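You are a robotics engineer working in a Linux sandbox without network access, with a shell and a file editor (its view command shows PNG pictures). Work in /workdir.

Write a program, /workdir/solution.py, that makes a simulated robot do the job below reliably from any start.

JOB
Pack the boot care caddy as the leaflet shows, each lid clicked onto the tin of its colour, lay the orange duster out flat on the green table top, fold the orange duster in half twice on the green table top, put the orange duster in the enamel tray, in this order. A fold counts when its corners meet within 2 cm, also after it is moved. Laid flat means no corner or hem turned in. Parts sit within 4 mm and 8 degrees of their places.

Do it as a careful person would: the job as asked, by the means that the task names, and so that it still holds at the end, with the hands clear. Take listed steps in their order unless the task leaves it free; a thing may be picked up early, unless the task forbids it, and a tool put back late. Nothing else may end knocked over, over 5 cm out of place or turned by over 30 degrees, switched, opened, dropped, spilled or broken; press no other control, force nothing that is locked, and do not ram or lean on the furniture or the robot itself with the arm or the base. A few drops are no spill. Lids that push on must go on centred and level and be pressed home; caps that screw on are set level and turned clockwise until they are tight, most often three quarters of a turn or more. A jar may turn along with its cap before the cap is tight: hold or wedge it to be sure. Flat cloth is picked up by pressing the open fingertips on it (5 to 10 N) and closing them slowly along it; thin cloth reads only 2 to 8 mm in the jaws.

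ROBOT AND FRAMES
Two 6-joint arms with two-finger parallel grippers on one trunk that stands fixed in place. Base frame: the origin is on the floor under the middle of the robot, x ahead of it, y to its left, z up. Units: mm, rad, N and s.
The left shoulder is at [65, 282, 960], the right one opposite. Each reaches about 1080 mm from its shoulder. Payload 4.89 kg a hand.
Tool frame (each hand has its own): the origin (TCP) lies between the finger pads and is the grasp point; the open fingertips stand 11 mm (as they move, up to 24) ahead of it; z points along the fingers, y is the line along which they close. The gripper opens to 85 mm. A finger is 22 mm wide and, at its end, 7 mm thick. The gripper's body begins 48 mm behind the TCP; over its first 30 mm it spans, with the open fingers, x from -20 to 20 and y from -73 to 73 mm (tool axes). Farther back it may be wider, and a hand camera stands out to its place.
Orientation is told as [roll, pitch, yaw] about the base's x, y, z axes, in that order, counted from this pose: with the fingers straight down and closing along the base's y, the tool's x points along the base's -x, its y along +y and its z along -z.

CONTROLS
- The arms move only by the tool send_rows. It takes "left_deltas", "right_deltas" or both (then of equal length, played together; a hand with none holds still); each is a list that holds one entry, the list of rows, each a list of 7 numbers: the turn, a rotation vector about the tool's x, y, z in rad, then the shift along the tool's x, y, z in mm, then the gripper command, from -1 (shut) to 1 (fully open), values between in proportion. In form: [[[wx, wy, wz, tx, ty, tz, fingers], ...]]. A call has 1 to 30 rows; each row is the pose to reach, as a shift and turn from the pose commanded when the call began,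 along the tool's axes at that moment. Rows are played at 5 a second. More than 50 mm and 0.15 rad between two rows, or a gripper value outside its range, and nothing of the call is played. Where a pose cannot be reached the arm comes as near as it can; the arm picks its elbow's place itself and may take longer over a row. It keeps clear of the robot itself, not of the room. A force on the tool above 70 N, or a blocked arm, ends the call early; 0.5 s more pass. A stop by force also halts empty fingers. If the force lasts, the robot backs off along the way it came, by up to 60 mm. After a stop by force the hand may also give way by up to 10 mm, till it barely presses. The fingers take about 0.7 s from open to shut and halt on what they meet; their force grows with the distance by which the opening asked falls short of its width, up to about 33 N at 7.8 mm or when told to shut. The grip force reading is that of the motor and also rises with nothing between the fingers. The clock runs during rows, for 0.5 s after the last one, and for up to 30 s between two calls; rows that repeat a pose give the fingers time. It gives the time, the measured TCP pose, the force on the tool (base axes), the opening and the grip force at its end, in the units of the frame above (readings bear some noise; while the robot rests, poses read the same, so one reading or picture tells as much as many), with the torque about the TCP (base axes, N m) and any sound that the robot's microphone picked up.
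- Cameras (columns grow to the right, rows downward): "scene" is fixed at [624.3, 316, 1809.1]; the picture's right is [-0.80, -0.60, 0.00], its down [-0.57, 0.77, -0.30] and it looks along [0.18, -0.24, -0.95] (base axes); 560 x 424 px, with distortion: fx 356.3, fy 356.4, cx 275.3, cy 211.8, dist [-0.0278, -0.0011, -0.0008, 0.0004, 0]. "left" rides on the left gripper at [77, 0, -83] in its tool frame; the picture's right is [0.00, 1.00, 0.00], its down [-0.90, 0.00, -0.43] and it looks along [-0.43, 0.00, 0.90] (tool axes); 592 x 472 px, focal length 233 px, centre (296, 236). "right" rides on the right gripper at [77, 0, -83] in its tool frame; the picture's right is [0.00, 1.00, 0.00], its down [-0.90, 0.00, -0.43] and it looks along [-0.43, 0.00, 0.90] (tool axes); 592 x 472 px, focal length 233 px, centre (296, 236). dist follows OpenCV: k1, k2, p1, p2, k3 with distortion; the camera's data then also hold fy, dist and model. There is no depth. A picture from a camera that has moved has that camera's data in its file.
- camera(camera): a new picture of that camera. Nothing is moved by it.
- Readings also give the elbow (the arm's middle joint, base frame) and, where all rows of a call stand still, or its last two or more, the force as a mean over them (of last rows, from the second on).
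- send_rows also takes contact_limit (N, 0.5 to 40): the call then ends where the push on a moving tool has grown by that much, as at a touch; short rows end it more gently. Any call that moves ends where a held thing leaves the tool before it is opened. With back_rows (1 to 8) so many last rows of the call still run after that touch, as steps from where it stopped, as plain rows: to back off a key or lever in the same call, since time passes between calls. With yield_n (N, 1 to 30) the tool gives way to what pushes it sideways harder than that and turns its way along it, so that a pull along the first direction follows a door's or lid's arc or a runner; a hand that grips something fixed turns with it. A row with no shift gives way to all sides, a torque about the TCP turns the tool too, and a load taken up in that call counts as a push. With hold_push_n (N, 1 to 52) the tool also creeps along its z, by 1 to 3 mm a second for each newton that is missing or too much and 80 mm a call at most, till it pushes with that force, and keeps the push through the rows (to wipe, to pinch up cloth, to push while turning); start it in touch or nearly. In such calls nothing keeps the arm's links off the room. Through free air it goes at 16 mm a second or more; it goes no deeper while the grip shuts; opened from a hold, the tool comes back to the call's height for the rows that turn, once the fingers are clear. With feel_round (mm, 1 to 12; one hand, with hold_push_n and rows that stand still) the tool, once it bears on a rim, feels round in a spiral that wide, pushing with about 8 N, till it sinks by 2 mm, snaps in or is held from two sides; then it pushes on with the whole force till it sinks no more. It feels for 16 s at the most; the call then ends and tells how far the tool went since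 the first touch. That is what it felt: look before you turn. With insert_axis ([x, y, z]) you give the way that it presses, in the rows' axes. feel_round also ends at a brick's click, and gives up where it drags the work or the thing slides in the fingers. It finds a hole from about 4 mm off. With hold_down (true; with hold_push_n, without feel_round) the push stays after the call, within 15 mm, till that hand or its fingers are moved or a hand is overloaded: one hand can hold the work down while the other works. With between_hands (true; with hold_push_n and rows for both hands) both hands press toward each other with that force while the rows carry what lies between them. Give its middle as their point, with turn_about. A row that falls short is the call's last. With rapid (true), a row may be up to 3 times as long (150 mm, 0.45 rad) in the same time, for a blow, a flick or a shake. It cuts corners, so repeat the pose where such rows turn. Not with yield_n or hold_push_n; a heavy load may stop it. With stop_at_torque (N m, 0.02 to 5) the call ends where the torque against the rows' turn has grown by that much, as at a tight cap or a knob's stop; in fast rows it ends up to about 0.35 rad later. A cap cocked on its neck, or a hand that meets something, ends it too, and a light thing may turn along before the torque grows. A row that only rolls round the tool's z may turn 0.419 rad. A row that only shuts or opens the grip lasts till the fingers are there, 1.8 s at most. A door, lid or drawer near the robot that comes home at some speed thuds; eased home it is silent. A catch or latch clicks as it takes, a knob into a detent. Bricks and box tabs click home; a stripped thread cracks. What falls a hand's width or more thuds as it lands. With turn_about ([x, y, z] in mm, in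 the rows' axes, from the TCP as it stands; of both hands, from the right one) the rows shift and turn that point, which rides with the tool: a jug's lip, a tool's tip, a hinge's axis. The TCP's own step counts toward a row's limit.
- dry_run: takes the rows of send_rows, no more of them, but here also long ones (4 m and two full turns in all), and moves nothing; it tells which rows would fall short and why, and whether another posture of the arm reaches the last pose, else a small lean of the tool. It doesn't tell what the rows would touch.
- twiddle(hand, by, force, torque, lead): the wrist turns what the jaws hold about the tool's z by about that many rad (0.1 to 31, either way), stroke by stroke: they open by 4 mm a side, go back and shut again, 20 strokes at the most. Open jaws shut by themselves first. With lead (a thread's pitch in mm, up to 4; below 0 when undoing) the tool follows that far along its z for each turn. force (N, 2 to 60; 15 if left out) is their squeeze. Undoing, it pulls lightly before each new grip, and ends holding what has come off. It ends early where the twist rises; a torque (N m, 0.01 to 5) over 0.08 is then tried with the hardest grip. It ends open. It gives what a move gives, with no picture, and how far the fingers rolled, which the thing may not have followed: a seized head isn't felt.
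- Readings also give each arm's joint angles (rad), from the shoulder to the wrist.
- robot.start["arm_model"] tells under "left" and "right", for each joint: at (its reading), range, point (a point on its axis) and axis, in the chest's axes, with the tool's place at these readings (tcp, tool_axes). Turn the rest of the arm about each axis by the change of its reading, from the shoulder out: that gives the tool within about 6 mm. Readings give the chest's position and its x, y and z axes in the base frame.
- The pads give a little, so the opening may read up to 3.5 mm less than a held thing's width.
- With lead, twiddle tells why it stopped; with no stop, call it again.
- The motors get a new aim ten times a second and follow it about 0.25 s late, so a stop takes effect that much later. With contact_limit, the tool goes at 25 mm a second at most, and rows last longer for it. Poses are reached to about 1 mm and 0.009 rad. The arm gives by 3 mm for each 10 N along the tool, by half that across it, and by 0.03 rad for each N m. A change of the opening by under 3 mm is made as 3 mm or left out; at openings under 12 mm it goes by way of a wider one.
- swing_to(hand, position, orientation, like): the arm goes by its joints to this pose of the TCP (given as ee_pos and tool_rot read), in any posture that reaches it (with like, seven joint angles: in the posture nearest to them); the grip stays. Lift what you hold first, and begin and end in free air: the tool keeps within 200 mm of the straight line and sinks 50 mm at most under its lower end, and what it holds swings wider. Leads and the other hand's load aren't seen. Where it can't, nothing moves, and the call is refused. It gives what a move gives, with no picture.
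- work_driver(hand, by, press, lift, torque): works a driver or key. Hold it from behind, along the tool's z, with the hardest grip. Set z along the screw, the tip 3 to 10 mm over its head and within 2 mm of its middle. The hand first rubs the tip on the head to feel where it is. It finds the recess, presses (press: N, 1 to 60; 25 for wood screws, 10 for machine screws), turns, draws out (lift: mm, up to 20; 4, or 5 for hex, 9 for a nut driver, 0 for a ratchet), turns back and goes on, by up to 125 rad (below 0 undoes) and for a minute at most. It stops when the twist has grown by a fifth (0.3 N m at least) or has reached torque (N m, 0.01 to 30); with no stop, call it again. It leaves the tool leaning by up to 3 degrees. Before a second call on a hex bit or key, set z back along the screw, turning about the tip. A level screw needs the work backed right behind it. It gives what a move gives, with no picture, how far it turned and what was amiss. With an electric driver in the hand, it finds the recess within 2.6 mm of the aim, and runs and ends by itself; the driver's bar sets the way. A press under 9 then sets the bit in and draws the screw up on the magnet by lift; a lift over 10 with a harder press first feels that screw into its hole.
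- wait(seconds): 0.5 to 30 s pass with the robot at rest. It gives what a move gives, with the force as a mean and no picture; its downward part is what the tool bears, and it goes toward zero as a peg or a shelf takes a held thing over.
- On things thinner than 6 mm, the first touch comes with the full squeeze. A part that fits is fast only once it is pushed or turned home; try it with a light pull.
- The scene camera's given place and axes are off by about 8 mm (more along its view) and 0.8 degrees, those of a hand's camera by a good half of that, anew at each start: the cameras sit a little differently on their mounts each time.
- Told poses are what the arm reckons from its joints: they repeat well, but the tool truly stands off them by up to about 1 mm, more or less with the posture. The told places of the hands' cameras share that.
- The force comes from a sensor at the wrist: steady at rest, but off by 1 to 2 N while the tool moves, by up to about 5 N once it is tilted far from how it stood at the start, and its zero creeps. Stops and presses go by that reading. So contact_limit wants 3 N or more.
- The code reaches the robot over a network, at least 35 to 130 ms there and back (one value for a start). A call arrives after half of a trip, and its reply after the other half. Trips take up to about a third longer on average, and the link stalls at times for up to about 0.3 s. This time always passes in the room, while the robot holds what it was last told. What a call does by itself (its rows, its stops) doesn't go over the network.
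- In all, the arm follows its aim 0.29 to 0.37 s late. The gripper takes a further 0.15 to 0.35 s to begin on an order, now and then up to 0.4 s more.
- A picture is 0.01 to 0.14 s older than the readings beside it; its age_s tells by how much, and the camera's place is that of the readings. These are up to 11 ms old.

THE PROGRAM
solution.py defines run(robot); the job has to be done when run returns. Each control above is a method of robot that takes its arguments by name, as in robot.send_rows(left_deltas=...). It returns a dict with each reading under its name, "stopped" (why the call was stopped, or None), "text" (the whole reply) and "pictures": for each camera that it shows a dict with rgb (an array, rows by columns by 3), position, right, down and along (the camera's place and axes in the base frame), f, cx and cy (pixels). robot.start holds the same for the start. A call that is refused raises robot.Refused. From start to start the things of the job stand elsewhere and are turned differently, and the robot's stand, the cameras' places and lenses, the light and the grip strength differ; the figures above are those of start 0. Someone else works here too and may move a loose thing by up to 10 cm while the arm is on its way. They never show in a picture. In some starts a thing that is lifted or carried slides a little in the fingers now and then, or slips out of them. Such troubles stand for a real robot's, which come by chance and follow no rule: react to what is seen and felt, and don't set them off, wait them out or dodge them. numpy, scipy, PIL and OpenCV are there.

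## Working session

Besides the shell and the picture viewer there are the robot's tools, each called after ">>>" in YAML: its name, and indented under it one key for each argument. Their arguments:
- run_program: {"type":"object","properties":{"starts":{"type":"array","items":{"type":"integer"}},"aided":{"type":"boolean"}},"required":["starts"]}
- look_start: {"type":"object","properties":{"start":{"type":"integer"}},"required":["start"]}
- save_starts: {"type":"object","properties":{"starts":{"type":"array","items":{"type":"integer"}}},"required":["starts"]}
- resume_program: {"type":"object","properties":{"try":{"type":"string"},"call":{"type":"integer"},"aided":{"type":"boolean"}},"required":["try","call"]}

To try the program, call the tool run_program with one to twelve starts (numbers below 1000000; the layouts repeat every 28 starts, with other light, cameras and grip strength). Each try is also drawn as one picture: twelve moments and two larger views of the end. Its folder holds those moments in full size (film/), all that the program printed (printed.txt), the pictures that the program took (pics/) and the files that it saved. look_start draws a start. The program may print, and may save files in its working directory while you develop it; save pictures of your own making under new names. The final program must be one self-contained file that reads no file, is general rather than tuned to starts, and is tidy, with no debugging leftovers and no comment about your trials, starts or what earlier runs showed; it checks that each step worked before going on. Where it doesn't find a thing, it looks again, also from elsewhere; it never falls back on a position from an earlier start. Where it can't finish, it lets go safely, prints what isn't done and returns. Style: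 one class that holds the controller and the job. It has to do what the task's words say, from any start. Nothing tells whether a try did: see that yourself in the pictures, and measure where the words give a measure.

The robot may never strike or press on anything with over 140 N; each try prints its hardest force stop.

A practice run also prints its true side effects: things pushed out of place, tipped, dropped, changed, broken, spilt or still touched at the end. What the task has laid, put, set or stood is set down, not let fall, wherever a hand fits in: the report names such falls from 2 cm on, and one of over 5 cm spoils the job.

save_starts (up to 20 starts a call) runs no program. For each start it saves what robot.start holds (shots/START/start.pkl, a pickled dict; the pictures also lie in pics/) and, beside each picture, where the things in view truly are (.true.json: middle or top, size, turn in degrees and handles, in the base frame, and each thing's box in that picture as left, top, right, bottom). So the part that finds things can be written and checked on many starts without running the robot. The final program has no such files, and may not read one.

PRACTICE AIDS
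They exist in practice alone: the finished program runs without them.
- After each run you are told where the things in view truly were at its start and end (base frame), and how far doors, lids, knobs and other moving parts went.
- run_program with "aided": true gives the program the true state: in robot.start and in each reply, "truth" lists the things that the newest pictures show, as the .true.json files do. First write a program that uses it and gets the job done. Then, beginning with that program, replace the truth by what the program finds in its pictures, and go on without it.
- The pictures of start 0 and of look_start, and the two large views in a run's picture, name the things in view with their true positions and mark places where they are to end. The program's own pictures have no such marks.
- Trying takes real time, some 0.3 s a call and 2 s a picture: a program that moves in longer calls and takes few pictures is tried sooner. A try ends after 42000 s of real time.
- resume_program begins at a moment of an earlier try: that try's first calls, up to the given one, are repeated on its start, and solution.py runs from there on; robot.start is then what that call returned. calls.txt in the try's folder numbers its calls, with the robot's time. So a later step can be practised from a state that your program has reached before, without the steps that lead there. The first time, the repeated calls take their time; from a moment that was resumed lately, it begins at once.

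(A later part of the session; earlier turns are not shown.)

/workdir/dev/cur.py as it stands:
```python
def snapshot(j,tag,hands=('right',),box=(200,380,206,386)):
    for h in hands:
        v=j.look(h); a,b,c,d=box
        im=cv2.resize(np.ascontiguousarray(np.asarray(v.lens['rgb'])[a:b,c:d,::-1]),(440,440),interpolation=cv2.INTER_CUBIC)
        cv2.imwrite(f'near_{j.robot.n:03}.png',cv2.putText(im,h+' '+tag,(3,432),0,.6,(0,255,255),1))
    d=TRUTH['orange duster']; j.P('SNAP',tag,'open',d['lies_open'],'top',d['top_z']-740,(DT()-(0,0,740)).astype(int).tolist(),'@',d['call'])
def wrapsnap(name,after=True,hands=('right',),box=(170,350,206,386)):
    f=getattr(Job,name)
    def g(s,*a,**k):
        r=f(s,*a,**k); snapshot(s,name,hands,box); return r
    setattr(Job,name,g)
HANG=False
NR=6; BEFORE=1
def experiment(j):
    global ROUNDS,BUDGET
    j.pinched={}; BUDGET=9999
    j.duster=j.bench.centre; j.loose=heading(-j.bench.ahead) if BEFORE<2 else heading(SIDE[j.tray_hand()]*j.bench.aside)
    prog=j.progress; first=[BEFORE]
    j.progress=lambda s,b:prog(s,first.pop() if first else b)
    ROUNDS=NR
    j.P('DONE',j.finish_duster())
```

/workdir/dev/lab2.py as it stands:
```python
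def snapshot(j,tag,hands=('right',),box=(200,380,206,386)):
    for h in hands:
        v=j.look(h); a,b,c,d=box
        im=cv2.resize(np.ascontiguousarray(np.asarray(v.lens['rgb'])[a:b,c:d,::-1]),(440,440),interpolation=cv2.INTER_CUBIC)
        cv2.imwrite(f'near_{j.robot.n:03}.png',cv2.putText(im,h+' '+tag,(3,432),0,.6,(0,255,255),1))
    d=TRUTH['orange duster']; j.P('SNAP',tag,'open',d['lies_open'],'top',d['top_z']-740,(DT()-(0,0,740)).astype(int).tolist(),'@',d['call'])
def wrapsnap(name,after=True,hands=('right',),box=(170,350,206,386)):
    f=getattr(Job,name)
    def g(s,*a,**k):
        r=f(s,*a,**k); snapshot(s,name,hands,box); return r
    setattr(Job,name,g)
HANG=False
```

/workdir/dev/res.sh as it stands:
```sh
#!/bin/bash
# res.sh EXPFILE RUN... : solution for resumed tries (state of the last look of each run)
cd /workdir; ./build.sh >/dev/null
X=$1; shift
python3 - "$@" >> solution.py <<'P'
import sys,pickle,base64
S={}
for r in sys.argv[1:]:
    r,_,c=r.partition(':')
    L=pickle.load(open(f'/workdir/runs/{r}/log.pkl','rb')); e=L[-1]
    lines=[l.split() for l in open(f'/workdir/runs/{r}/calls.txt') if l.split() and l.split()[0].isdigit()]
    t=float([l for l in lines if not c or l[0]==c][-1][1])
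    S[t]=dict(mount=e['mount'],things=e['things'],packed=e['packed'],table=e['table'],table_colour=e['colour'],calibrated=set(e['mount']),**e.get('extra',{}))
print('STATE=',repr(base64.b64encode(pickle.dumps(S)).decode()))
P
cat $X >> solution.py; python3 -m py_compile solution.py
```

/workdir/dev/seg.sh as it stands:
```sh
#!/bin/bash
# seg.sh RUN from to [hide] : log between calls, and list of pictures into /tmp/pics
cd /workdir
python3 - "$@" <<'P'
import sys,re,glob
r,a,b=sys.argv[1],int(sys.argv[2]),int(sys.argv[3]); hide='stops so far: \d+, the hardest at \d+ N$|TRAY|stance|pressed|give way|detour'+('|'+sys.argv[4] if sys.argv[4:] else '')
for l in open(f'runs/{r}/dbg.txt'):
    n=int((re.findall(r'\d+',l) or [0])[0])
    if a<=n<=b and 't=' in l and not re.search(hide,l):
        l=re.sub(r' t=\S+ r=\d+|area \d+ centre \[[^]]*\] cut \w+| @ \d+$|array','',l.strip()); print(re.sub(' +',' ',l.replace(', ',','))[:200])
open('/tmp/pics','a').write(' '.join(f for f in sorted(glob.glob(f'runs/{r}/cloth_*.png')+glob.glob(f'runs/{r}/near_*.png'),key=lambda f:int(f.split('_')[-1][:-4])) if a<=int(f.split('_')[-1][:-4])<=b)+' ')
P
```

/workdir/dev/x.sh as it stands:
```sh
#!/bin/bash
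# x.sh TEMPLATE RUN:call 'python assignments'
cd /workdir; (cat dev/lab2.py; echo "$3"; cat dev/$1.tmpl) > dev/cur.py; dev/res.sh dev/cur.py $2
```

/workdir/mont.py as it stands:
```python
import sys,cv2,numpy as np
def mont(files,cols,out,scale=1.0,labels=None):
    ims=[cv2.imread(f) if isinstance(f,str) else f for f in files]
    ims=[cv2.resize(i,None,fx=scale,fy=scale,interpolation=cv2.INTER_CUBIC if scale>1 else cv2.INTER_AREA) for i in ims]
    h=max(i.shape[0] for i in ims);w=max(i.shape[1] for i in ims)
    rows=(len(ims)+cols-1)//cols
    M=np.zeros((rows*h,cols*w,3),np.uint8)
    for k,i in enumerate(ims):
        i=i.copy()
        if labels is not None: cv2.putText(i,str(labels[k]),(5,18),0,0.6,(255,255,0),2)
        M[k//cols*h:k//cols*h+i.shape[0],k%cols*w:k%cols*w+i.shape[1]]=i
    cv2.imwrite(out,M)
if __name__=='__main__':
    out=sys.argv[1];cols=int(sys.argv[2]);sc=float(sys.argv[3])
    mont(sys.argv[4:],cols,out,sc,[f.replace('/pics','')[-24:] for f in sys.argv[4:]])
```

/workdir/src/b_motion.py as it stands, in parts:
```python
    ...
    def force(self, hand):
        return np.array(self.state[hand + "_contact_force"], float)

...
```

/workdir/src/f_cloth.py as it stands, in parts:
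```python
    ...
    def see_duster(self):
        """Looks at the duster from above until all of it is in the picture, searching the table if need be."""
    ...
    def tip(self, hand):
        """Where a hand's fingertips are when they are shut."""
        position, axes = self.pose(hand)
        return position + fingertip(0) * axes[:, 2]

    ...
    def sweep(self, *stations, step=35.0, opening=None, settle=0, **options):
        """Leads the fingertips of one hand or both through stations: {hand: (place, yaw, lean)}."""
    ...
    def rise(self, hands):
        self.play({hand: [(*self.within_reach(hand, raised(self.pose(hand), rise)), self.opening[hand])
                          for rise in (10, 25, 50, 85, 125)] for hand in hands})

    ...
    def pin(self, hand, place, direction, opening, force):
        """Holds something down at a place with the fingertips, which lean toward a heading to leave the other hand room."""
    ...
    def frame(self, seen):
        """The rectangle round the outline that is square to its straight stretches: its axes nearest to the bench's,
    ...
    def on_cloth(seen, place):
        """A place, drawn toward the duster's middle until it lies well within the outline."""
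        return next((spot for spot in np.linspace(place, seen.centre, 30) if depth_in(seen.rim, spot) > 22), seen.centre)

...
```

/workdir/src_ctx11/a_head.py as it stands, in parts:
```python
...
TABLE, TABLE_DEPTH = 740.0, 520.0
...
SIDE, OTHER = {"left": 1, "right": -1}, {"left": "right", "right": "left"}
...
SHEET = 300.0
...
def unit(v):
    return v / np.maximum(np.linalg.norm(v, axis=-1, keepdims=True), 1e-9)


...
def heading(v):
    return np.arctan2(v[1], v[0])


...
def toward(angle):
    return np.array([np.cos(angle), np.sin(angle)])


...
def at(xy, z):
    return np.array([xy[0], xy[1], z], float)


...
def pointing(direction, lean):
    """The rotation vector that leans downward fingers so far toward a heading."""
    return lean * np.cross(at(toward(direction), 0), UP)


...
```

>>> run_program:
  starts: [255,258,260,262,264,265,266,269,270,272,273,278]
  aided: true

```text
start 255: the program ran to its end; ended at 792 s after 414 calls; force stops 0; side effects: none; picture: runs/071_start255/film.png
truly, at the start (base frame, mm): boot care caddy middle [936.0, 190.0, 753.0], turned 76.0 degrees; black polish tin middle [743.0, 296.0, 757.0], turned -90.0 degrees; red polish tin middle [744.0, 192.0, 757.0], turned -102.0 degrees; green polish tin middle [711.0, 374.0, 757.0], turned -86.0 degrees; black shoe brush middle [812.0, 224.0, 757.0], turned -83.0 degrees; yellow shoe brush middle [817.0, 342.0, 757.0], turned -87.0 degrees; leather oil bottle middle [828.0, -19.0, 777.0], turned 43.0 degrees; black tin lid middle [785.0, 71.0, 746.0], turned -173.0 degrees; red tin lid middle [631.0, 355.0, 746.0], turned 164.0 degrees; green tin lid middle [669.0, 270.0, 746.0], turned 100.0 degrees; orange duster middle [950.0, -360.0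, 761.0], its own corners [[1054.0, -294.0, 753.0], [1027.0, -343.0, 751.0], [846.0, -359.0, 741.0], [910.0, -263.0, 745.0]], 28% lying open; green table top top [850.0, -260.0, 740.0], turned -90.0 degrees; tray top [717.0, -239.0, 744.0], turned -96.0 degrees; enamel tray middle [717.0, -239.0, 752.0], turned -96.0 degrees
truly, at the end (base frame, mm): boot care caddy middle [975.0, 195.0, 753.0], turned 90.0 degrees; black polish tin middle [952.0, 103.0, 769.0], turned -85.0 degrees; red polish tin middle [952.0, 171.0, 769.0], turned -84.0 degrees; green polish tin middle [952.0, 240.0, 769.0], turned -93.0 degrees; black shoe brush middle [1009.0, 135.0, 769.0], turned 90.0 degrees; yellow shoe brush middle [1009.0, 258.0, 769.0], turned -90.0 degrees; leather oil bottle middle [953.0, 299.0, 789.0], turned 132.0 degrees; black tin lid middle [952.0, 103.0, 783.0], turned -156.0 degrees; red tin lid middle [952.0, 171.0, 783.0], turned -165.0 degrees; green tin lid middle [952.0, 240.0, 783.0], turned 141.0 degrees; orange duster middle [712.0, -223.0, 756.0], its own corners [[645.0, -292.0, 745.0], [653.0, -290.0, 747.0], [648.0, -289.0, 745.0], [648.0, -291.0, 751.0]], 23% lying open; green table top top [850.0, -260.0, 740.0], turned -90.0 degrees; tray top [717.0, -239.0, 744.0], turned -96.0 degrees; enamel tray middle [717.0, -239.0, 752.0], turned -96.0 degrees
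The job is done.

start 258: the program ran to its end; ended at 804 s after 429 calls; force stops 0; side effects: none; picture: runs/071_start258/film.png
truly, at the start (base frame, mm): boot care caddy middle [951.0, 167.0, 753.0], turned 83.0 degrees; black polish tin middle [698.0, 277.0, 757.0], turned -80.0 degrees; red polish tin middle [826.0, 33.0, 757.0], turned -124.0 degrees; green polish tin middle [746.0, 374.0, 757.0], turned -90.0 degrees; black shoe brush middle [802.0, 203.0, 757.0], turned -180.0 degrees; yellow shoe brush middle [844.0, 305.0, 757.0], turned -92.0 degrees; leather oil bottle middle [701.0, 87.0, 777.0], turned -108.0 degrees; black tin lid middle [664.0, 168.0, 746.0], turned -132.0 degrees; red tin lid middle [658.0, 378.0, 746.0], turned -15.0 degrees; green tin lid middle [619.0, 299.0, 746.0], turned 3.0 degrees; orange duster middle [952.0, -366.0, 761.0], its own corners [[1065.0, -326.0, 744.0], [1039.0, -361.0, 744.0], [842.0, -380.0, 741.0], [888.0, -263.0, 744.0]], 32% lying open; green table top top [850.0, -260.0, 740.0], turned -90.0 degrees; tray top [738.0, -353.0, 744.0], turned -104.0 degrees; enamel tray middle [738.0, -353.0, 752.0], turned -104.0 degrees
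truly, at the end (base frame, mm): boot care caddy middle [990.0, 172.0, 753.0], turned 90.0 degrees; red polish tin middle [967.0, 149.0, 769.0], turned -118.0 degrees; green polish tin middle [968.0, 216.0, 769.0], turned -82.0 degrees; black shoe brush middle [1022.0, 110.0, 769.0], turned 90.0 degrees; yellow shoe brush middle [1023.0, 235.0, 769.0], turned -89.0 degrees; leather oil bottle middle [967.0, 274.0, 789.0], turned -30.0 degrees; black tin lid middle [966.0, 80.0, 783.0], turned -126.0 degrees; red tin lid middle [967.0, 149.0, 783.0], turned -69.0 degrees; green tin lid middle [968.0, 216.0, 783.0], turned 45.0 degrees; orange duster middle [731.0, -345.0, 748.0], its own corners [[656.0, -401.0, 753.0], [652.0, -410.0, 745.0], [650.0, -409.0, 747.0], [654.0, -401.0, 751.0]], 27% lying open; green table top top [850.0, -260.0, 740.0], turned -90.0 degrees; tray top [738.0, -353.0, 744.0], turned -104.0 degrees; enamel tray middle [738.0, -353.0, 752.0], turned -104.0 degrees
The job is done.

start 260: the program ran to its end; ended at 685 s after 357 calls; force stops 0; side effects: none; picture: runs/071_start260/film.png
truly, at the start (base frame, mm): boot care caddy middle [949.0, 327.0, 753.0], turned 96.0 degrees; black polish tin middle [633.0, 337.0, 757.0], turned -168.0 degrees; red polish tin middle [725.0, 346.0, 757.0], turned -70.0 degrees; green polish tin middle [735.0, 449.0, 757.0], turned -96.0 degrees; black shoe brush middle [743.0, 214.0, 757.0], turned -82.0 degrees; yellow shoe brush middle [837.0, 425.0, 757.0], turned -105.0 degrees; leather oil bottle middle [737.0, 108.0, 777.0], turned 158.0 degrees; black tin lid middle [657.0, 263.0, 746.0], turned -90.0 degrees; red tin lid middle [652.0, 445.0, 746.0], turned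 -78.0 degrees; green tin lid middle [670.0, 185.0, 746.0], turned 5.0 degrees; orange duster middle [934.0, -309.0, 762.0], its own corners [[1014.0, -253.0, 749.0], [1022.0, -307.0, 744.0], [833.0, -292.0, 741.0], [912.0, -195.0, 745.0]], 30% lying open; green table top top [850.0, -210.0, 740.0], turned -90.0 degrees; tray top [721.0, -296.0, 744.0], turned -94.0 degrees; enamel tray middle [721.0, -296.0, 752.0], turned -94.0 degrees
truly, at the end (base frame, mm): boot care caddy middle [949.0, 327.0, 753.0], turned 96.0 degrees; black polish tin middle [937.0, 233.0, 769.0], turned -155.0 degrees; black shoe brush middle [990.0, 270.0, 769.0], turned 96.0 degrees; yellow shoe brush middle [978.0, 393.0, 769.0], turned -84.0 degrees; leather oil bottle middle [917.0, 428.0, 789.0], turned -118.0 degrees; black tin lid middle [937.0, 233.0, 783.0], turned -54.0 degrees; red tin lid middle [931.0, 301.0, 783.0], turned -126.0 degrees; green tin lid middle [923.0, 369.0, 783.0], turned -19.0 degrees; orange duster middle [715.0, -291.0, 748.0], its own corners [[650.0, -360.0, 752.0], [658.0, -360.0, 754.0], [646.0, -366.0, 745.0], [649.0, -370.0, 745.0]], 27% lying open; green table top top [850.0, -210.0, 740.0], turned -90.0 degrees; tray top [721.0, -296.0, 744.0], turned -94.0 degrees; enamel tray middle [721.0, -296.0, 752.0], turned -94.0 degrees; roller wing nut middle [790.0, -675.0, 883.0], turned -90.0 degrees; end collar middle [790.0, -675.0, 866.0], turned -90.0 degrees
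The job is done.

start 262: the program ran to its end; ended at 694 s after 365 calls; force stops 0; side effects: none; picture: runs/071_start262/film.png
truly, at the start (base frame, mm): boot care caddy middle [947.0, 277.0, 753.0], turned -75.0 degrees; black polish tin middle [709.0, 285.0, 757.0], turned -89.0 degrees; red polish tin middle [791.0, 96.0, 757.0], turned -129.0 degrees; green polish tin middle [743.0, 385.0, 757.0], turned -14.0 degrees; black shoe brush middle [791.0, 244.0, 757.0], turned -78.0 degrees; yellow shoe brush middle [821.0, 374.0, 757.0], turned -93.0 degrees; leather oil bottle middle [639.0, 77.0, 777.0], turned 9.0 degrees; black tin lid middle [686.0, 170.0, 746.0], turned 116.0 degrees; red tin lid middle [651.0, 403.0, 746.0], turned -107.0 degrees; green tin lid middle [610.0, 312.0, 746.0], turned -53.0 degrees; orange duster middle [931.0, -355.0, 761.0], its own corners [[1006.0, -292.0, 746.0], [1015.0, -375.0, 744.0], [841.0, -338.0, 758.0], [913.0, -240.0, 744.0]], 31% lying open; green table top top [850.0, -260.0, 740.0], turned -90.0 degrees; tray top [754.0, -398.0, 744.0], turned -92.0 degrees; enamel tray middle [754.0, -398.0, 752.0], turned -92.0 degrees
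truly, at the end (base frame, mm): boot care caddy middle [947.0, 277.0, 753.0], turned -75.0 degrees; black polish tin middle [944.0, 371.0, 769.0], turned -80.0 degrees; red polish tin middle [963.0, 306.0, 769.0], turned -121.0 degrees; green polish tin middle [980.0, 241.0, 769.0], turned -28.0 degrees; black shoe brush middle [897.0, 325.0, 769.0], turned -75.0 degrees; yellow shoe brush middle [930.0, 206.0, 769.0], turned 105.0 degrees; leather oil bottle middle [995.0, 184.0, 789.0], turned -5.0 degrees; black tin lid middle [944.0, 371.0, 783.0], turned 113.0 degrees; red tin lid middle [963.0, 306.0, 783.0], turned -146.0 degrees; green tin lid middle [980.0, 241.0, 783.0], turned -80.0 degrees; orange duster middle [741.0, -393.0, 751.0], its own corners [[683.0, -465.0, 747.0], [685.0, -458.0, 751.0], [695.0, -476.0, 745.0], [691.0, -472.0, 745.0]], 25% lying open; green table top top [850.0, -260.0, 740.0], turned -90.0 degrees; tray top [755.0, -399.0, 744.0], turned -92.0 degrees; enamel tray middle [755.0, -399.0, 752.0], turned -92.0 degrees
The job is done.

start 264: the program ran to its end; ended at 951 s after 453 calls; force stops 0; side effects: none; picture: runs/071_start264/film.png
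truly, at the start (base frame, mm): boot care caddy middle [952.0, 210.0, 753.0], turned 72.0 degrees; black polish tin middle [745.0, 336.0, 757.0], turned -90.0 degrees; red polish tin middle [758.0, 46.0, 757.0], turned 51.0 degrees; green polish tin middle [739.0, 212.0, 757.0], turned -144.0 degrees; black shoe brush middle [816.0, 220.0, 757.0], turned -89.0 degrees; yellow shoe brush middle [822.0, 380.0, 757.0], turned -81.0 degrees; leather oil bottle middle [661.0, 50.0, 777.0], turned -25.0 degrees; black tin lid middle [651.0, 150.0, 746.0], turned -113.0 degrees; red tin lid middle [664.0, 396.0, 746.0], turned -96.0 degrees; green tin lid middle [647.0, 273.0, 746.0], turned -76.0 degrees; orange duster middle [955.0, -353.0, 763.0], its own corners [[993.0, -283.0, 746.0], [1030.0, -337.0, 752.0], [859.0, -375.0, 741.0], [897.0, -260.0, 745.0]], 27% lying open; green table top top [850.0, -260.0, 740.0], turned -90.0 degrees; tray top [731.0, -286.0, 744.0], turned -80.0 degrees; enamel tray middle [731.0, -286.0, 752.0], turned -80.0 degrees
truly, at the end (base frame, mm): boot care caddy middle [993.0, 214.0, 753.0], turned 86.0 degrees; red polish tin middle [970.0, 191.0, 769.0], turned 90.0 degrees; green polish tin middle [974.0, 258.0, 769.0], turned -117.0 degrees; black shoe brush middle [1024.0, 150.0, 769.0], turned 86.0 degrees; yellow shoe brush middle [1031.0, 274.0, 769.0], turned 87.0 degrees; leather oil bottle middle [978.0, 317.0, 789.0], turned 61.0 degrees; black tin lid middle [965.0, 123.0, 783.0], turned -99.0 degrees; red tin lid middle [970.0, 191.0, 783.0], turned -70.0 degrees; green tin lid middle [974.0, 258.0, 783.0], turned -40.0 degrees; orange duster middle [722.0, -305.0, 756.0], its own corners [[699.0, -388.0, 745.0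], [695.0, -387.0, 745.0], [698.0, -390.0, 746.0], [716.0, -386.0, 745.0]], 23% lying open; green table top top [850.0, -260.0, 740.0], turned -90.0 degrees; tray top [731.0, -286.0, 744.0], turned -80.0 degrees; enamel tray middle [731.0, -286.0, 752.0], turned -80.0 degrees
The job is done.

start 265: the program ran to its end; ended at 1239 s after 591 calls; force stops 0; side effects: none; picture: runs/071_start265/film.png
truly, at the start (base frame, mm): boot care caddy middle [950.0, 309.0, 753.0], turned 76.0 degrees; black polish tin middle [739.0, 356.0, 757.0], turned -89.0 degrees; red polish tin middle [731.0, 253.0, 757.0], turned -117.0 degrees; green polish tin middle [732.0, 428.0, 757.0], turned 4.0 degrees; black shoe brush middle [810.0, 273.0, 757.0], turned 73.0 degrees; yellow shoe brush middle [824.0, 428.0, 757.0], turned -83.0 degrees; leather oil bottle middle [766.0, 38.0, 777.0], turned -145.0 degrees; black tin lid middle [648.0, 254.0, 746.0], turned 81.0 degrees; red tin lid middle [655.0, 366.0, 746.0], turned -81.0 degrees; green tin lid middle [861.0, 40.0, 746.0], turned -58.0 degrees; orange duster middle [942.0, -294.0, 763.0], its own corners [[988.0, -219.0, 757.0], [1025.0, -271.0, 749.0], [842.0, -317.0, 741.0], [896.0, -195.0, 745.0]], 28% lying open; green table top top [850.0, -210.0, 740.0], turned -90.0 degrees; tray top [727.0, -242.0, 744.0], turned -91.0 degrees; enamel tray middle [727.0, -242.0, 752.0], turned -91.0 degrees
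truly, at the end (base frame, mm): boot care caddy middle [951.0, 309.0, 753.0], turned 76.0 degrees; black polish tin middle [908.0, 225.0, 769.0], turned -61.0 degrees; red polish tin middle [924.0, 291.0, 769.0], turned -113.0 degrees; green polish tin middle [940.0, 357.0, 769.0], turned -4.0 degrees; black shoe brush middle [970.0, 241.0, 769.0], turned 77.0 degrees; yellow shoe brush middle [999.0, 362.0, 769.0], turned -103.0 degrees; leather oil bottle middle [954.0, 415.0, 789.0], turned -67.0 degrees; black tin lid middle [908.0, 225.0, 783.0], turned 98.0 degrees; red tin lid middle [924.0, 291.0, 783.0], turned -64.0 degrees; green tin lid middle [940.0, 357.0, 783.0], turned -5.0 degrees; orange duster middle [691.0, 11.0, 753.0], its own corners [[603.0, -74.0, 741.0], [797.0, -20.0, 754.0], [595.0, 133.0, 751.0], [718.0, -10.0, 741.0]], 32% lying open; green table top top [850.0, -210.0, 740.0], turned -90.0 degrees; tray top [727.0, -242.0, 744.0], turned -91.0 degrees; enamel tray middle [727.0, -242.0, 752.0], turned -91.0 degrees
The red tin went into its seat but could not be made out there.
            ^^^^^^^^^^^^^^^^^^^^^^^^^^^
SystemError: budget

start 266: the program ran to its end; ended at 1419 s after 660 calls; force stops 0; side effects: none; picture: runs/071_start266/film.png
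truly, at the start (base frame, mm): boot care caddy middle [928.0, 141.0, 753.0], turned 104.0 degrees; black polish tin middle [721.0, 298.0, 757.0], turned 11.0 degrees; red polish tin middle [651.0, 220.0, 757.0], turned -103.0 degrees; green polish tin middle [751.0, 393.0, 757.0], turned -97.0 degrees; black shoe brush middle [749.0, 178.0, 757.0], turned -101.0 degrees; yellow shoe brush middle [862.0, 367.0, 757.0], turned -79.0 degrees; leather oil bottle middle [796.0, 82.0, 777.0], turned 53.0 degrees; black tin lid middle [649.0, 427.0, 746.0], turned -14.0 degrees; red tin lid middle [637.0, 298.0, 746.0], turned -176.0 degrees; green tin lid middle [675.0, 57.0, 746.0], turned -166.0 degrees; orange duster middle [956.0, -359.0, 762.0], its own corners [[1018.0, -285.0, 744.0], [1033.0, -343.0, 749.0], [842.0, -368.0, 741.0], [925.0, -268.0, 747.0]], 26% lying open; green table top top [850.0, -260.0, 740.0], turned -90.0 degrees; tray top [745.0, -221.0, 744.0], turned -105.0 degrees; enamel tray middle [745.0, -221.0, 752.0], turned -105.0 degrees; roller wing nut middle [790.0, -725.0, 883.0], turned -90.0 degrees; end collar middle [790.0, -725.0, 866.0], turned -90.0 degrees
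truly, at the end (base frame, mm): boot care caddy middle [966.0, 135.0, 753.0], turned 90.0 degrees; black polish tin middle [944.0, 43.0, 769.0], turned -19.0 degrees; red polish tin middle [944.0, 111.0, 769.0], turned -132.0 degrees; green polish tin middle [945.0, 179.0, 769.0], turned -126.0 degrees; black shoe brush middle [1001.0, 71.0, 769.0], turned 90.0 degrees; yellow shoe brush middle [1001.0, 196.0, 769.0], turned -90.0 degrees; leather oil bottle middle [943.0, 238.0, 789.0], turned 0.0 degrees; black tin lid middle [944.0, 43.0, 783.0], turned -56.0 degrees; red tin lid middle [944.0, 111.0, 783.0], turned 142.0 degrees; green tin lid middle [945.0, 179.0, 783.0], turned 177.0 degrees; orange duster middle [718.0, -240.0, 757.0], its own corners [[645.0, -313.0, 765.0], [650.0, -295.0, 745.0], [652.0, -297.0, 774.0], [648.0, -295.0, 769.0]], 24% lying open; green table top top [850.0, -260.0, 740.0], turned -90.0 degrees; tray top [745.0, -221.0, 744.0], turned -105.0 degrees; enamel tray middle [745.0, -221.0, 752.0], turned -105.0 degrees
            ^^^^^^^^^^^^^^^^^^^^^^^^^^^
SystemError: budget

start 269: the program ran to its end; ended at 973 s after 471 calls; force stops 0; side effects: none; picture: runs/071_start269/film.png
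truly, at the start (base frame, mm): boot care caddy middle [926.0, 202.0, 753.0], turned -94.0 degrees; black polish tin middle [808.0, 147.0, 757.0], turned -93.0 degrees; red polish tin middle [759.0, -19.0, 757.0], turned -28.0 degrees; green polish tin middle [740.0, 234.0, 757.0], turned -105.0 degrees; black shoe brush middle [645.0, 2.0, 757.0], turned -79.0 degrees; yellow shoe brush middle [806.0, 279.0, 757.0], turned -87.0 degrees; leather oil bottle middle [943.0, -21.0, 777.0], turned -86.0 degrees; black tin lid middle [709.0, 108.0, 746.0], turned 164.0 degrees; red tin lid middle [658.0, 298.0, 746.0], turned -92.0 degrees; green tin lid middle [657.0, 209.0, 746.0], turned -84.0 degrees; orange duster middle [961.0, -448.0, 762.0], its own corners [[1008.0, -376.0, 756.0], [1029.0, -415.0, 749.0], [854.0, -442.0, 741.0], [925.0, -343.0, 744.0]], 27% lying open; green table top top [850.0, -360.0, 740.0], turned -90.0 degrees; tray top [754.0, -312.0, 744.0], turned -93.0 degrees; enamel tray middle [754.0, -312.0, 752.0], turned -93.0 degrees
truly, at the end (base frame, mm): boot care caddy middle [963.0, 203.0, 753.0], turned -90.0 degrees; black polish tin middle [985.0, 294.0, 769.0], turned -76.0 degrees; red polish tin middle [985.0, 227.0, 769.0], turned -10.0 degrees; green polish tin middle [986.0, 160.0, 769.0], turned -109.0 degrees; black shoe brush middle [929.0, 265.0, 769.0], turned 90.0 degrees; yellow shoe brush middle [928.0, 140.0, 769.0], turned -90.0 degrees; leather oil bottle middle [985.0, 101.0, 789.0], turned -141.0 degrees; black tin lid middle [985.0, 294.0, 783.0], turned -178.0 degrees; red tin lid middle [985.0, 227.0, 783.0], turned -134.0 degrees; green tin lid middle [986.0, 160.0, 783.0], turned -115.0 degrees; orange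 duster middle [747.0, -304.0, 751.0], its own corners [[699.0, -390.0, 745.0], [697.0, -388.0, 746.0], [686.0, -376.0, 747.0], [686.0, -368.0, 750.0]], 25% lying open; green table top top [850.0, -360.0, 740.0], turned -90.0 degrees; tray top [754.0, -313.0, 744.0], turned -93.0 degrees; enamel tray middle [754.0, -313.0, 752.0], turned -93.0 degrees
The job is done.

start 270: the program ran to its end; ended at 255 s after 161 calls; force stops 0; side effects: none; picture: runs/071_start270/film.png
truly, at the start (base frame, mm): boot care caddy middle [959.0, 300.0, 753.0], turned 64.0 degrees; black polish tin middle [821.0, 14.0, 757.0], turned -177.0 degrees; red polish tin middle [738.0, 238.0, 757.0], turned 167.0 degrees; green polish tin middle [735.0, 379.0, 757.0], turned -81.0 degrees; black shoe brush middle [805.0, 175.0, 757.0], turned 80.0 degrees; yellow shoe brush middle [802.0, 345.0, 757.0], turned -89.0 degrees; leather oil bottle middle [743.0, 133.0, 777.0], turned 137.0 degrees; black tin lid middle [643.0, 196.0, 746.0], turned -95.0 degrees; red tin lid middle [658.0, 398.0, 746.0], turned -174.0 degrees; green tin lid middle [651.0, 290.0, 746.0], turned -112.0 degrees; orange duster middle [953.0, -384.0, 764.0], its own corners [[1015.0, -311.0, 748.0], [1034.0, -368.0, 748.0], [854.0, -382.0, 741.0], [922.0, -303.0, 744.0]], 24% lying open; green table top top [850.0, -260.0, 740.0], turned -90.0 degrees; tray top [731.0, -315.0, 744.0], turned -78.0 degrees; enamel tray middle [731.0, -315.0, 752.0], turned -78.0 degrees
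truly, at the end (base frame, mm): boot care caddy middle [960.0, 300.0, 753.0], turned 64.0 degrees; black polish tin middle [900.0, 227.0, 769.0], turned -161.0 degrees; black shoe brush middle [965.0, 228.0, 769.0], turned 64.0 degrees; yellow shoe brush middle [1011.0, 325.0, 777.0], turned -116.0 degrees; leather oil bottle middle [743.0, 133.0, 777.0], turned 137.0 degrees; black tin lid middle [900.0, 227.0, 783.0], turned -41.0 degrees; red tin lid middle [931.0, 288.0, 783.0], turned -170.0 degrees; green tin lid middle [959.0, 350.0, 783.0], turned -96.0 degrees; orange duster middle [953.0, -384.0, 764.0], its own corners [[1015.0, -311.0, 748.0], [1034.0, -368.0, 748.0], [854.0, -382.0, 741.0], [922.0, -303.0, 744.0]], 24% lying open; green table top top [850.0, -260.0, 740.0], turned -90.0 degrees; tray top [731.0, -315.0, 744.0], turned -78.0 degrees; enamel tray middle [731.0, -315.0, 752.0], turned -78.0 degrees
Not done: pack the caddy, lay the duster flat, fold it once, fold it again, put it in the tray

start 272: the program ran to its end; ended at 1238 s after 547 calls; force stops 0; side effects: none; picture: runs/071_start272/film.png
truly, at the start (base frame, mm): boot care caddy middle [971.0, 286.0, 753.0], turned 82.0 degrees; black polish tin middle [734.0, 263.0, 757.0], turned -73.0 degrees; red polish tin middle [763.0, 48.0, 757.0], turned 172.0 degrees; green polish tin middle [686.0, 384.0, 757.0], turned -74.0 degrees; black shoe brush middle [803.0, 239.0, 757.0], turned -90.0 degrees; yellow shoe brush middle [769.0, 367.0, 757.0], turned -111.0 degrees; leather oil bottle middle [847.0, 134.0, 777.0], turned 37.0 degrees; black tin lid middle [655.0, 204.0, 746.0], turned -99.0 degrees; red tin lid middle [665.0, 76.0, 746.0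], turned -41.0 degrees; green tin lid middle [650.0, 289.0, 746.0], turned -92.0 degrees; orange duster middle [958.0, -383.0, 764.0], its own corners [[1010.0, -306.0, 749.0], [1031.0, -382.0, 756.0], [844.0, -390.0, 741.0], [924.0, -281.0, 745.0]], 28% lying open; green table top top [850.0, -260.0, 740.0], turned -90.0 degrees; tray top [713.0, -315.0, 744.0], turned -88.0 degrees; enamel tray middle [713.0, -315.0, 752.0], turned -88.0 degrees
truly, at the end (base frame, mm): boot care caddy middle [972.0, 286.0, 753.0], turned 82.0 degrees; black polish tin middle [937.0, 198.0, 769.0], turned -75.0 degrees; red polish tin middle [947.0, 265.0, 769.0], turned -167.0 degrees; green polish tin middle [956.0, 332.0, 769.0], turned -88.0 degrees; black shoe brush middle [995.0, 219.0, 769.0], turned 82.0 degrees; yellow shoe brush middle [1013.0, 344.0, 769.0], turned -98.0 degrees; leather oil bottle middle [964.0, 391.0, 789.0], turned 107.0 degrees; black tin lid middle [937.0, 198.0, 783.0], turned -101.0 degrees; red tin lid middle [947.0, 265.0, 783.0], turned 17.0 degrees; green tin lid middle [956.0, 332.0, 783.0], turned -58.0 degrees; orange duster middle [752.0, -4.0, 745.0], its own corners [[571.0, -16.0, 709.0], [774.0, -187.0, 741.0], [873.0, 60.0, 742.0], [764.0, 170.0, 741.0]], 80% lying open; green table top top [850.0, -260.0, 740.0], turned -90.0 degrees; tray top [713.0, -315.0, 744.0], turned -88.0 degrees; enamel tray middle [713.0, -315.0, 752.0], turned -88.0 degrees
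            ^^^^^^^^^^^^^^^^^^^^^^^^^^^
SystemError: budget

start 273: the program ran to its end; ended at 1276 s after 586 calls; force stops 0; side effects: none; picture: runs/071_start273/film.png
truly, at the start (base frame, mm): boot care caddy middle [971.0, 293.0, 753.0], turned 71.0 degrees; black polish tin middle [813.0, 226.0, 757.0], turned 80.0 degrees; red polish tin middle [762.0, -11.0, 757.0], turned 163.0 degrees; green polish tin middle [726.0, 379.0, 757.0], turned -102.0 degrees; black shoe brush middle [641.0, 356.0, 757.0], turned 73.0 degrees; yellow shoe brush middle [972.0, 18.0, 757.0], turned -15.0 degrees; leather oil bottle middle [859.0, 8.0, 777.0], turned -105.0 degrees; black tin lid middle [740.0, 129.0, 746.0], turned -80.0 degrees; red tin lid middle [646.0, 207.0, 746.0], turned -174.0 degrees; green tin lid middle [820.0, 318.0, 746.0], turned -91.0 degrees; orange duster middle [937.0, -371.0, 763.0], its own corners [[977.0, -299.0, 744.0], [1018.0, -360.0, 750.0], [834.0, -388.0, 741.0], [888.0, -285.0, 745.0]], 25% lying open; green table top top [850.0, -260.0, 740.0], turned -90.0 degrees; tray top [728.0, -339.0, 744.0], turned -95.0 degrees; enamel tray middle [728.0, -339.0, 752.0], turned -95.0 degrees
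truly, at the end (base frame, mm): boot care caddy middle [970.0, 294.0, 753.0], turned 72.0 degrees; black polish tin middle [919.0, 213.0, 769.0], turned 80.0 degrees; red polish tin middle [941.0, 278.0, 769.0], turned -172.0 degrees; green polish tin middle [962.0, 342.0, 769.0], turned -101.0 degrees; black shoe brush middle [983.0, 225.0, 769.0], turned 72.0 degrees; yellow shoe brush middle [1025.0, 343.0, 769.0], turned 71.0 degrees; leather oil bottle middle [980.0, 399.0, 789.0], turned -34.0 degrees; black tin lid middle [919.0, 213.0, 783.0], turned -61.0 degrees; red tin lid middle [941.0, 278.0, 783.0], turned -139.0 degrees; green tin lid middle [962.0, 342.0, 783.0], turned -68.0 degrees; orange duster middle [693.0, 2.0, 753.0], its own corners [[771.0, 70.0, 741.0], [704.0, -41.0, 741.0], [660.0, -113.0, 741.0], [630.0, 131.0, 751.0]], 47% lying open; green table top top [850.0, -260.0, 740.0], turned -90.0 degrees; tray top [728.0, -339.0, 744.0], turned -95.0 degrees; enamel tray middle [728.0, -339.0, 752.0], turned -95.0 degrees
            ^^^^^^^^^^^^^^^^^^^^^^^^^^^
SystemError: budget

start 278: the program ran to its end; ended at 915 s after 464 calls; force stops 0; side effects: bc cloth on the floor; picture: runs/071_start278/film.png
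truly, at the start (base frame, mm): boot care caddy middle [447.0, 510.0, 753.0], turned -149.0 degrees; black polish tin middle [256.0, 471.0, 757.0], turned 92.0 degrees; red polish tin middle [417.0, 298.0, 757.0], turned 1.0 degrees; green polish tin middle [250.0, 324.0, 757.0], turned -26.0 degrees; black shoe brush middle [545.0, 334.0, 757.0], turned 164.0 degrees; yellow shoe brush middle [367.0, 368.0, 757.0], turned 179.0 degrees; leather oil bottle middle [335.0, 318.0, 777.0], turned 123.0 degrees; black tin lid middle [524.0, 222.0, 746.0], turned 120.0 degrees; red tin lid middle [269.0, 226.0, 746.0], turned 165.0 degrees; green tin lid middle [410.0, 211.0, 746.0], turned 18.0 degrees; orange duster middle [970.0, 499.0, 764.0], its own corners [[906.0, 569.0, 744.0], [968.0, 591.0, 744.0], [960.0, 415.0, 760.0], [877.0, 482.0, 744.0]], 26% lying open; green table top top [910.0, 400.0, 740.0], turned 0.0 degrees; tray top [957.0, 314.0, 744.0], turned 0.0 degrees; leaflet middle [445.0, 734.0, 873.0], turned 0.0 degrees
truly, at the end (base frame, mm): boot care caddy middle [447.0, 545.0, 753.0], turned -161.0 degrees; black shoe brush middle [497.0, 599.0, 769.0], turned -162.0 degrees; yellow shoe brush middle [375.0, 557.0, 769.0], turned -162.0 degrees; leather oil bottle middle [356.0, 491.0, 789.0], turned 130.0 degrees; black tin lid middle [542.0, 554.0, 783.0], turned 151.0 degrees; red tin lid middle [477.0, 532.0, 783.0], turned -165.0 degrees; green tin lid middle [412.0, 511.0, 783.0], turned 50.0 degrees; orange duster middle [598.0, 143.0, 11.0], its own corners [[767.0, 194.0, 1.0], [663.0, 204.0, 2.0], [417.0, 163.0, 7.0], [526.0, 167.0, 3.0]], 39% lying open; green table top top [910.0, 400.0, 740.0], turned 0.0 degrees; tray top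 [957.0, 314.0, 744.0], turned 0.0 degrees; leaflet middle [445.0, 736.0, 873.0], turned 0.0 degrees
Giving up: the duster is not to be seen
Not done: lay the duster flat, fold it once, fold it again, put it in the tray
```

```bash
cd /workdir && dev/sum.sh 071
```

```text
071_start255 [172:D0 0.28] p2.7 p2.0/2.7 p2.0/1.4 p2.0/3.7 p2.4/3.7 p2.0/0.0 p2.0/2.4 SPREAD [256:D0 0.59] comb(0) [279:D0 0.88] wipe(-4) [290:D1 0.99 min285 top14] c2.0/2.0 [327:D2 0.51 [9, 10]] [337:D2 0.52 [8, 9]] c2.7/3.7 [374:D3 0.26 max9] c4.4 [413:D4 0.23 max8] 

071_start258 [183:D0 0.32] p0.0/0.0 !duster was not caught<finish_duster,flatten,take_hem,lift_heap> [199:D0 0.32] p0.0/6.8 p0.9/3.1 p2.5/3.1 p2.5/2.8 SPREAD [248:D0 0.65] comb(-10) [273:D0 0.78] wipe(-11) [285:D0 0.99] [295:D0 0.98] tauten(11) [305:D1 0.99 min288 top7] c1.9/1.9 [342:D2 0.52 [4, 4]] [352:D2 0.51 [4, 4]] c2.8/2.8 [389:D3 0.27 max12] c4.3 [428:D4 0.27 max13] 

071_start260 [167:D0 0.3] p0.0/2.4 p2.4/2.4 p2.4/0.3 p2.4/2.4 SPREAD [222:D0 0.95] wipe(-2) [233:D1 0.99 min290 top9] c2.0/2.0 [270:D2 0.53 [6, 14]] [280:D2 0.52 [6, 15]] c3.1/2.4 [317:D3 0.27 max14] c4.4 [356:D4 0.27 max16] 

071_start262 [167:D0 0.31] p0.0/0.0 !duster was not caught<finish_duster,flatten,take_hem,lift_heap> [183:D0 0.32] p0.0/2.8 p2.3/2.8 p2.3/0.0 p2.3/2.3 SPREAD [231:D0 0.93] wipe(1) [241:D1 1.0 min283 top11] c2.1/2.1 [278:D2 0.52 [6, 7]] [288:D2 0.52 [5, 8]] c3.2/3.2 [325:D3 0.27 max10] c4.4 [364:D4 0.25 max21] 

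071_start264 [172:D0 0.27] p0.0/5.2 p3.2/2.4 p3.2/0.0 p3.2/2.4 p2.8/2.4 SPREAD [241:D0 0.61] comb(0) [264:D0 0.81] wipe(-7) [274:D0 0.99] wipe(94) wipe(1) [295:D1 0.98 min288 top9] c2.0/1.6 [332:D2 0.51 [6, 9]] [342:D2 0.51 [5, 9]] c3.2/2.4 [379:D3 0.27 max13] c3.6 !corners were not caught<finish_duster,stow,clasp> [413:D3 0.25 max12] c4.4 [452:D4 0.23 max21] 

071_start265 [183:D0 0.28] p0.0/3.5 slip@194 !not in the fingers<take_hem,lift_heap,carry,check_grip> [200:D0 0.28] p0.0/6.2 p2.3/1.6 p1.2/2.7 slip@233 !not in the fingers<spread,hang,carry,check_grip> [243:D0 0.3] p3.5/40.6 p1.6/0.0 p1.6/1.6 p3.1/1.2 p3.1/0.0 p3.1/2.7 p2.7/2.7 SPREAD [327:D0 0.61] comb(-4) [352:D0 0.86] wipe(0) [362:D0 0.93] wipe(-176) wipe(-78) wipe(-4) [393:D0 0.99] wipe(-87) wipe(0) [418:D0 0.98] wipe(-90) wipe(0) [439:D1 0.98 min286 top11] c2.0/2.0 [476:D0 0.52] p5.9/0.0 p2.7/2.7x2 SPREAD [524:D0 0.48] p6.2/39.8 p3.1/3.5 p4.3/3.5 p3.9/2.7 p2.7/2.7 SPREAD [591:D0 0.32] 

071_start266 [172:D0 0.26] p6.4 p2.4/3.6 p2.4/2.4 SPREAD [211:D0 0.83] comb(2) [234:D0 0.54] p2.4 p2.4/2.8x2 SPREAD [274:D0 0.65] comb(-4) [297:D0 0.78] wipe(-4) [307:D0 0.88] comb(88) comb(0) [342:D0 0.73] wipe(28) wipe(1) [363:D0 1.0] wipe(-92) wipe(0) [384:D0 1.0] tauten(6) [394:D0 1.0] wipe(-90) wipe(-1) [415:D0 0.92] wipe(-82) wipe(0) [436:D0 0.98] comb(-2) [459:D1 0.99 min286 top9] c2.0/1.6 [496:D2 0.51 [9, 14]] [506:D2 0.51 [9, 14]] c3.2/3.2 [553:D3 0.27 max17] c3.6 !corners were not caught<finish_duster,stow,clasp> [587:D3 0.26 max21] slip@613 c12.4 !corners were not caught<finish_duster,stow,clasp> [621:D3 0.25 max16] c4.8 [660:D0 0.24] 

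071_start269 [177:D0 0.27] p0.0/4.0 p2.5/3.6 p2.5/2.5 SPREAD [224:D0 0.86] comb(-9) [243:D0 0.53] p3.2 p6.1/2.9 p3.6/1.5 p0.0/1.5 p2.5/1.5 SPREAD [306:D0 0.71] wipe(-8) [317:D0 0.96] wipe(90) wipe(0) [338:D0 1.0] tauten(15) [348:D1 0.98 min288 top8] c2.1/2.1 [385:D2 0.52 [6, 7]] [395:D2 0.5 [6, 6]] c2.9/2.5 [432:D3 0.27 max20] c4.4 [470:D4 0.25 max26] 

071_start270  

071_start272 [163:D0 0.28] p2.8 p3.2/2.8 p3.2/4.0 dodge p3.2/3.2 !arms would meet<hang,carry,sweep,play> dodge [214:D0 0.26] p5.5 p2.5/3.5 p2.5/0.0 p2.5/2.5 SPREAD [263:D0 0.75] comb(-2) [286:D0 0.53] p2.5 p2.5/2.8 p2.0/2.5 SPREAD [327:D0 0.58] p2.0 p2.0/2.0 p2.0/2.8 SPREAD [368:D0 0.69] wipe(-8) [378:D0 0.92] wipe(180) wipe(82) wipe(2) [409:D0 0.99] wipe(-92) wipe(0) [430:D0 0.99] wipe(-90) wipe(0) [451:D0 0.99] wipe(-90) wipe(0) [472:D0 0.98] comb(0) [492:D0 0.98] comb(0) [514:D0 0.51] p2.0 p2.0/2.8 [547:D0 0.8] 

071_start273 [176:D0 0.25] p0.0/8.2 p3.1/5.1 p3.1/2.0 p2.4/1.4 slip@229 !not in the fingers<spread,hang,carry,check_grip> [238:D0 0.24] p4.4/40.1 p2.4/2.7 p2.4/2.0 !not in the fingers<flatten,spread,carry,check_grip> [281:D0 0.25] p8.5/40.5 p2.7/3.1 p2.4/3.1 p2.4/4.4 p2.7/4.1 p2.4/0.0 p2.4/1.7 SPREAD [372:D0 0.23] p8.5/40.5 p4.1/0.0 p4.1/3.7 p4.1/3.1 p4.1/2.4 p2.0/2.4 SPREAD [449:D0 0.28] p4.4 p4.4/3.7 p3.7/2.4 p2.0/2.0 SPREAD [505:D0 0.39] p2.4/40.1 p2.4/3.1 p2.4/2.7 SPREAD [546:D0 0.43] p8.5/40.1 p7.5/7.5 p2.7/2.7 SPREAD [586:D0 0.47] 

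071_start278 [180:D0 0.26] p6.3 p3.1/3.1 p3.6/3.1 p3.6/2.3 p2.7/2.1 SPREAD [250:D0 0.64] comb(-77) comb(-1) [287:D0 0.62] comb(-39) comb(-38) comb(2) [334:D0 0.83] comb(-2) [353:D0 0.39] p6.3 p2.3/6.7 p2.3/2.1 SPREAD [395:D0 0.71] comb(4) !not to be seen<finish_duster,see_duster>x2 
```

```bash
cd /workdir && rm -f /tmp/pics; for a in "266 211 234" "269 224 243" "272 492 514" "278 334 353" "278 395 425"; do set -- $a; echo $1; dev/seg.sh 071_start$1 $2 $3 'side|site|frame|ROUND' 2>/dev/null; done; python3 mont.py v/a.png 5 0.65 $(cat /tmp/pics)
```

```text
266
211 CLOTH open 0.83 top 766.0 [[617,188,741],[621,-88,742],[872,-102,741],[851,181,746]]
211 SMOOTH comb 88 swing 2 [10.3 1.7]
215 pinned
234 CLOTH open 0.54 top 789.0 [[695,178,741],[708,74,741],[904,78,741],[865,350,741]]
234 steady 177.93427622214318 250.0184424255794
269
224 CLOTH open 0.86 top 765.0 [[860,187,742],[613,124,741],[642,-62,751],[880,-108,741]]
224 SMOOTH comb -81 swing -9 [ 4.8 -9.1]
228 pinned right tip [ 459.2 -419.1 1004.6] F [-0.1 0. 0.4] w 40.1 |
241 CLOTH open 0.53 top 779.0 [[665,4,741],[595,-148,744],[661,-259,749],[886,-157,744]]
243 CLOTH open 0.53 top 779.0 [[665,4,741],[595,-148,744],[661,-259,749],[886,-157,744]]
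272
492 CLOTH open 0.98 top 751.0 [[599,-155,741],[888,-157,741],[893,135,741],[599,135,741]]
492 SMOOTH comb 90 swing 0 [ 1.9 -1.6]
496 pinned
512 CLOTH open 0.51 top 760.0 [[591,119,574],[589,-40,741],[804,154,741],[590,265,696]]
514 CLOTH open 0.51 top 760.0 [[591,119,574],[589,-40,741],[804,154,741],[590,265,696]]
514 steady 178.22232469118762 403.1150833056146
278
334 CLOTH open 0.83 top 759.0 [[414,435,741],[424,140,742],[715,147,741],[608,414,741]]
334 SMOOTH comb 92 swing -2 [-11.2 6.2]
338 pinned
351 CLOTH open 0.39 top 788.0 [[498,350,741],[703,506,742],[670,568,743],[627,552,741]]
353 CLOTH open 0.39 top 788.0 [[498,350,741],[703,506,742],[670,568,743],[627,552,741]]
353 steady 139.86318599877305 199.73487965543632
278
395 CLOTH open 0.71 top 778.0 [[686,423,741],[563,202,743],[403,200,741],[420,414,741]]
395 SMOOTH comb -94 swing 4 [12.7 11.6]
399 pinned right tip [ 462.1 -419. 1007.9] F [ 1.1 -0.4 -1. ] w 40.3 |
418 CLOTH None open 0.39 top 41.0 [[767,194,1],[663,204,2],[417,163,7],[526,167,3]]
```

View /workdir/v/a.png

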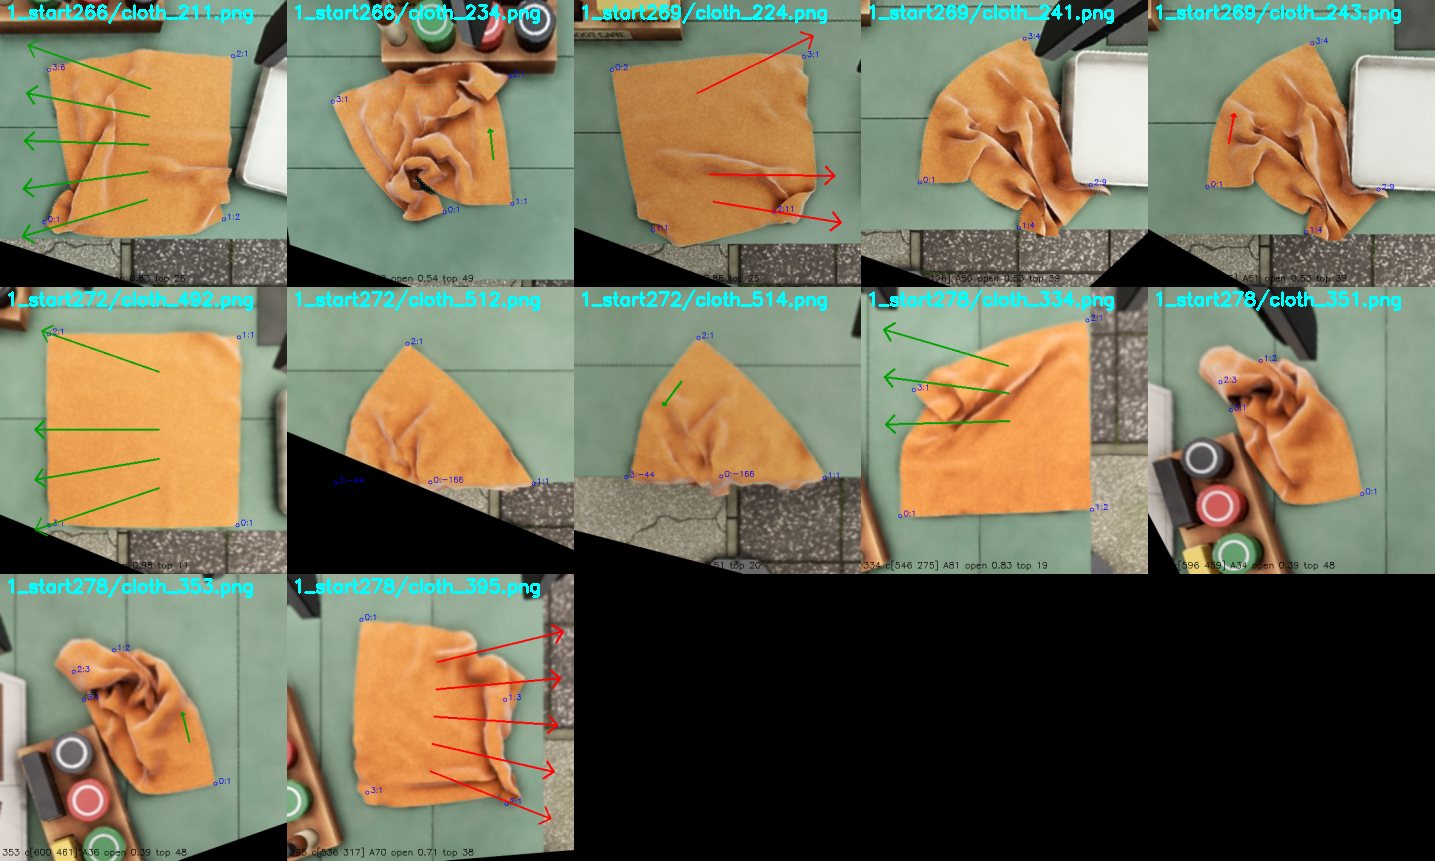

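```bash
cd /workdir && cat > dev/x31.tmpl <<'EOF'
def experiment(j):
    j.pinched={}; j.duster=j.bench.centre
    seen=j.see_duster(); frame=j.frame(seen)
    def F(tag): j.P(tag,*[f'{h} {j.tip(h)} F {j.force(h)} |' for h in SIDE])
    hem=j.hem(seen,frame.yaw+np.pi/2); outward,points=toward(hem.facing),hem.points
    hand='left'; pin=j.on_cloth(seen,points.mean(0)-(SHEET-25)*outward)
    stance=hem.facing,pointing(hem.facing,0.55)
    j.sweep({'right':(at(pin,TABLE+100),*stance)},opening=85,settle=4); F('air')
    j.pin('right',pin,hem.facing,85,7); F('pinned')
    for lane,h,step in ((12,5,13),(6,4,13),(12,3.2,5),(18,3.2,13),(24,3.2,13),(0,3.2,13)):
        start=pin+100*outward+0.6*(points[lane]-points.mean(0)); way=unit(points[lane]-start); yaw=heading(way)-np.pi/2; end=points[lane]+15*way
        st=lambda p,z:{hand:(at(p,TABLE+z),yaw,np.zeros(3))}
        j.sweep(st(start,50),st(start,12),step=45,opening=0,settle=1); F(f'lane {lane} h {h} step {step}')
        j.sweep(st(start+5*way,h),st(start+50*way,h),step=step); F(' 50')
        j.sweep(st(start+140*way,h),step=step); F(' 140')
        j.sweep(st(end,h),step=step,settle=1)
        j.sweep(st(end,55))
    j.rise(SIDE); j.see_duster()
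EOF
dev/x.sh x31 "068_start225:240" ''
```

```text
(no output)
```

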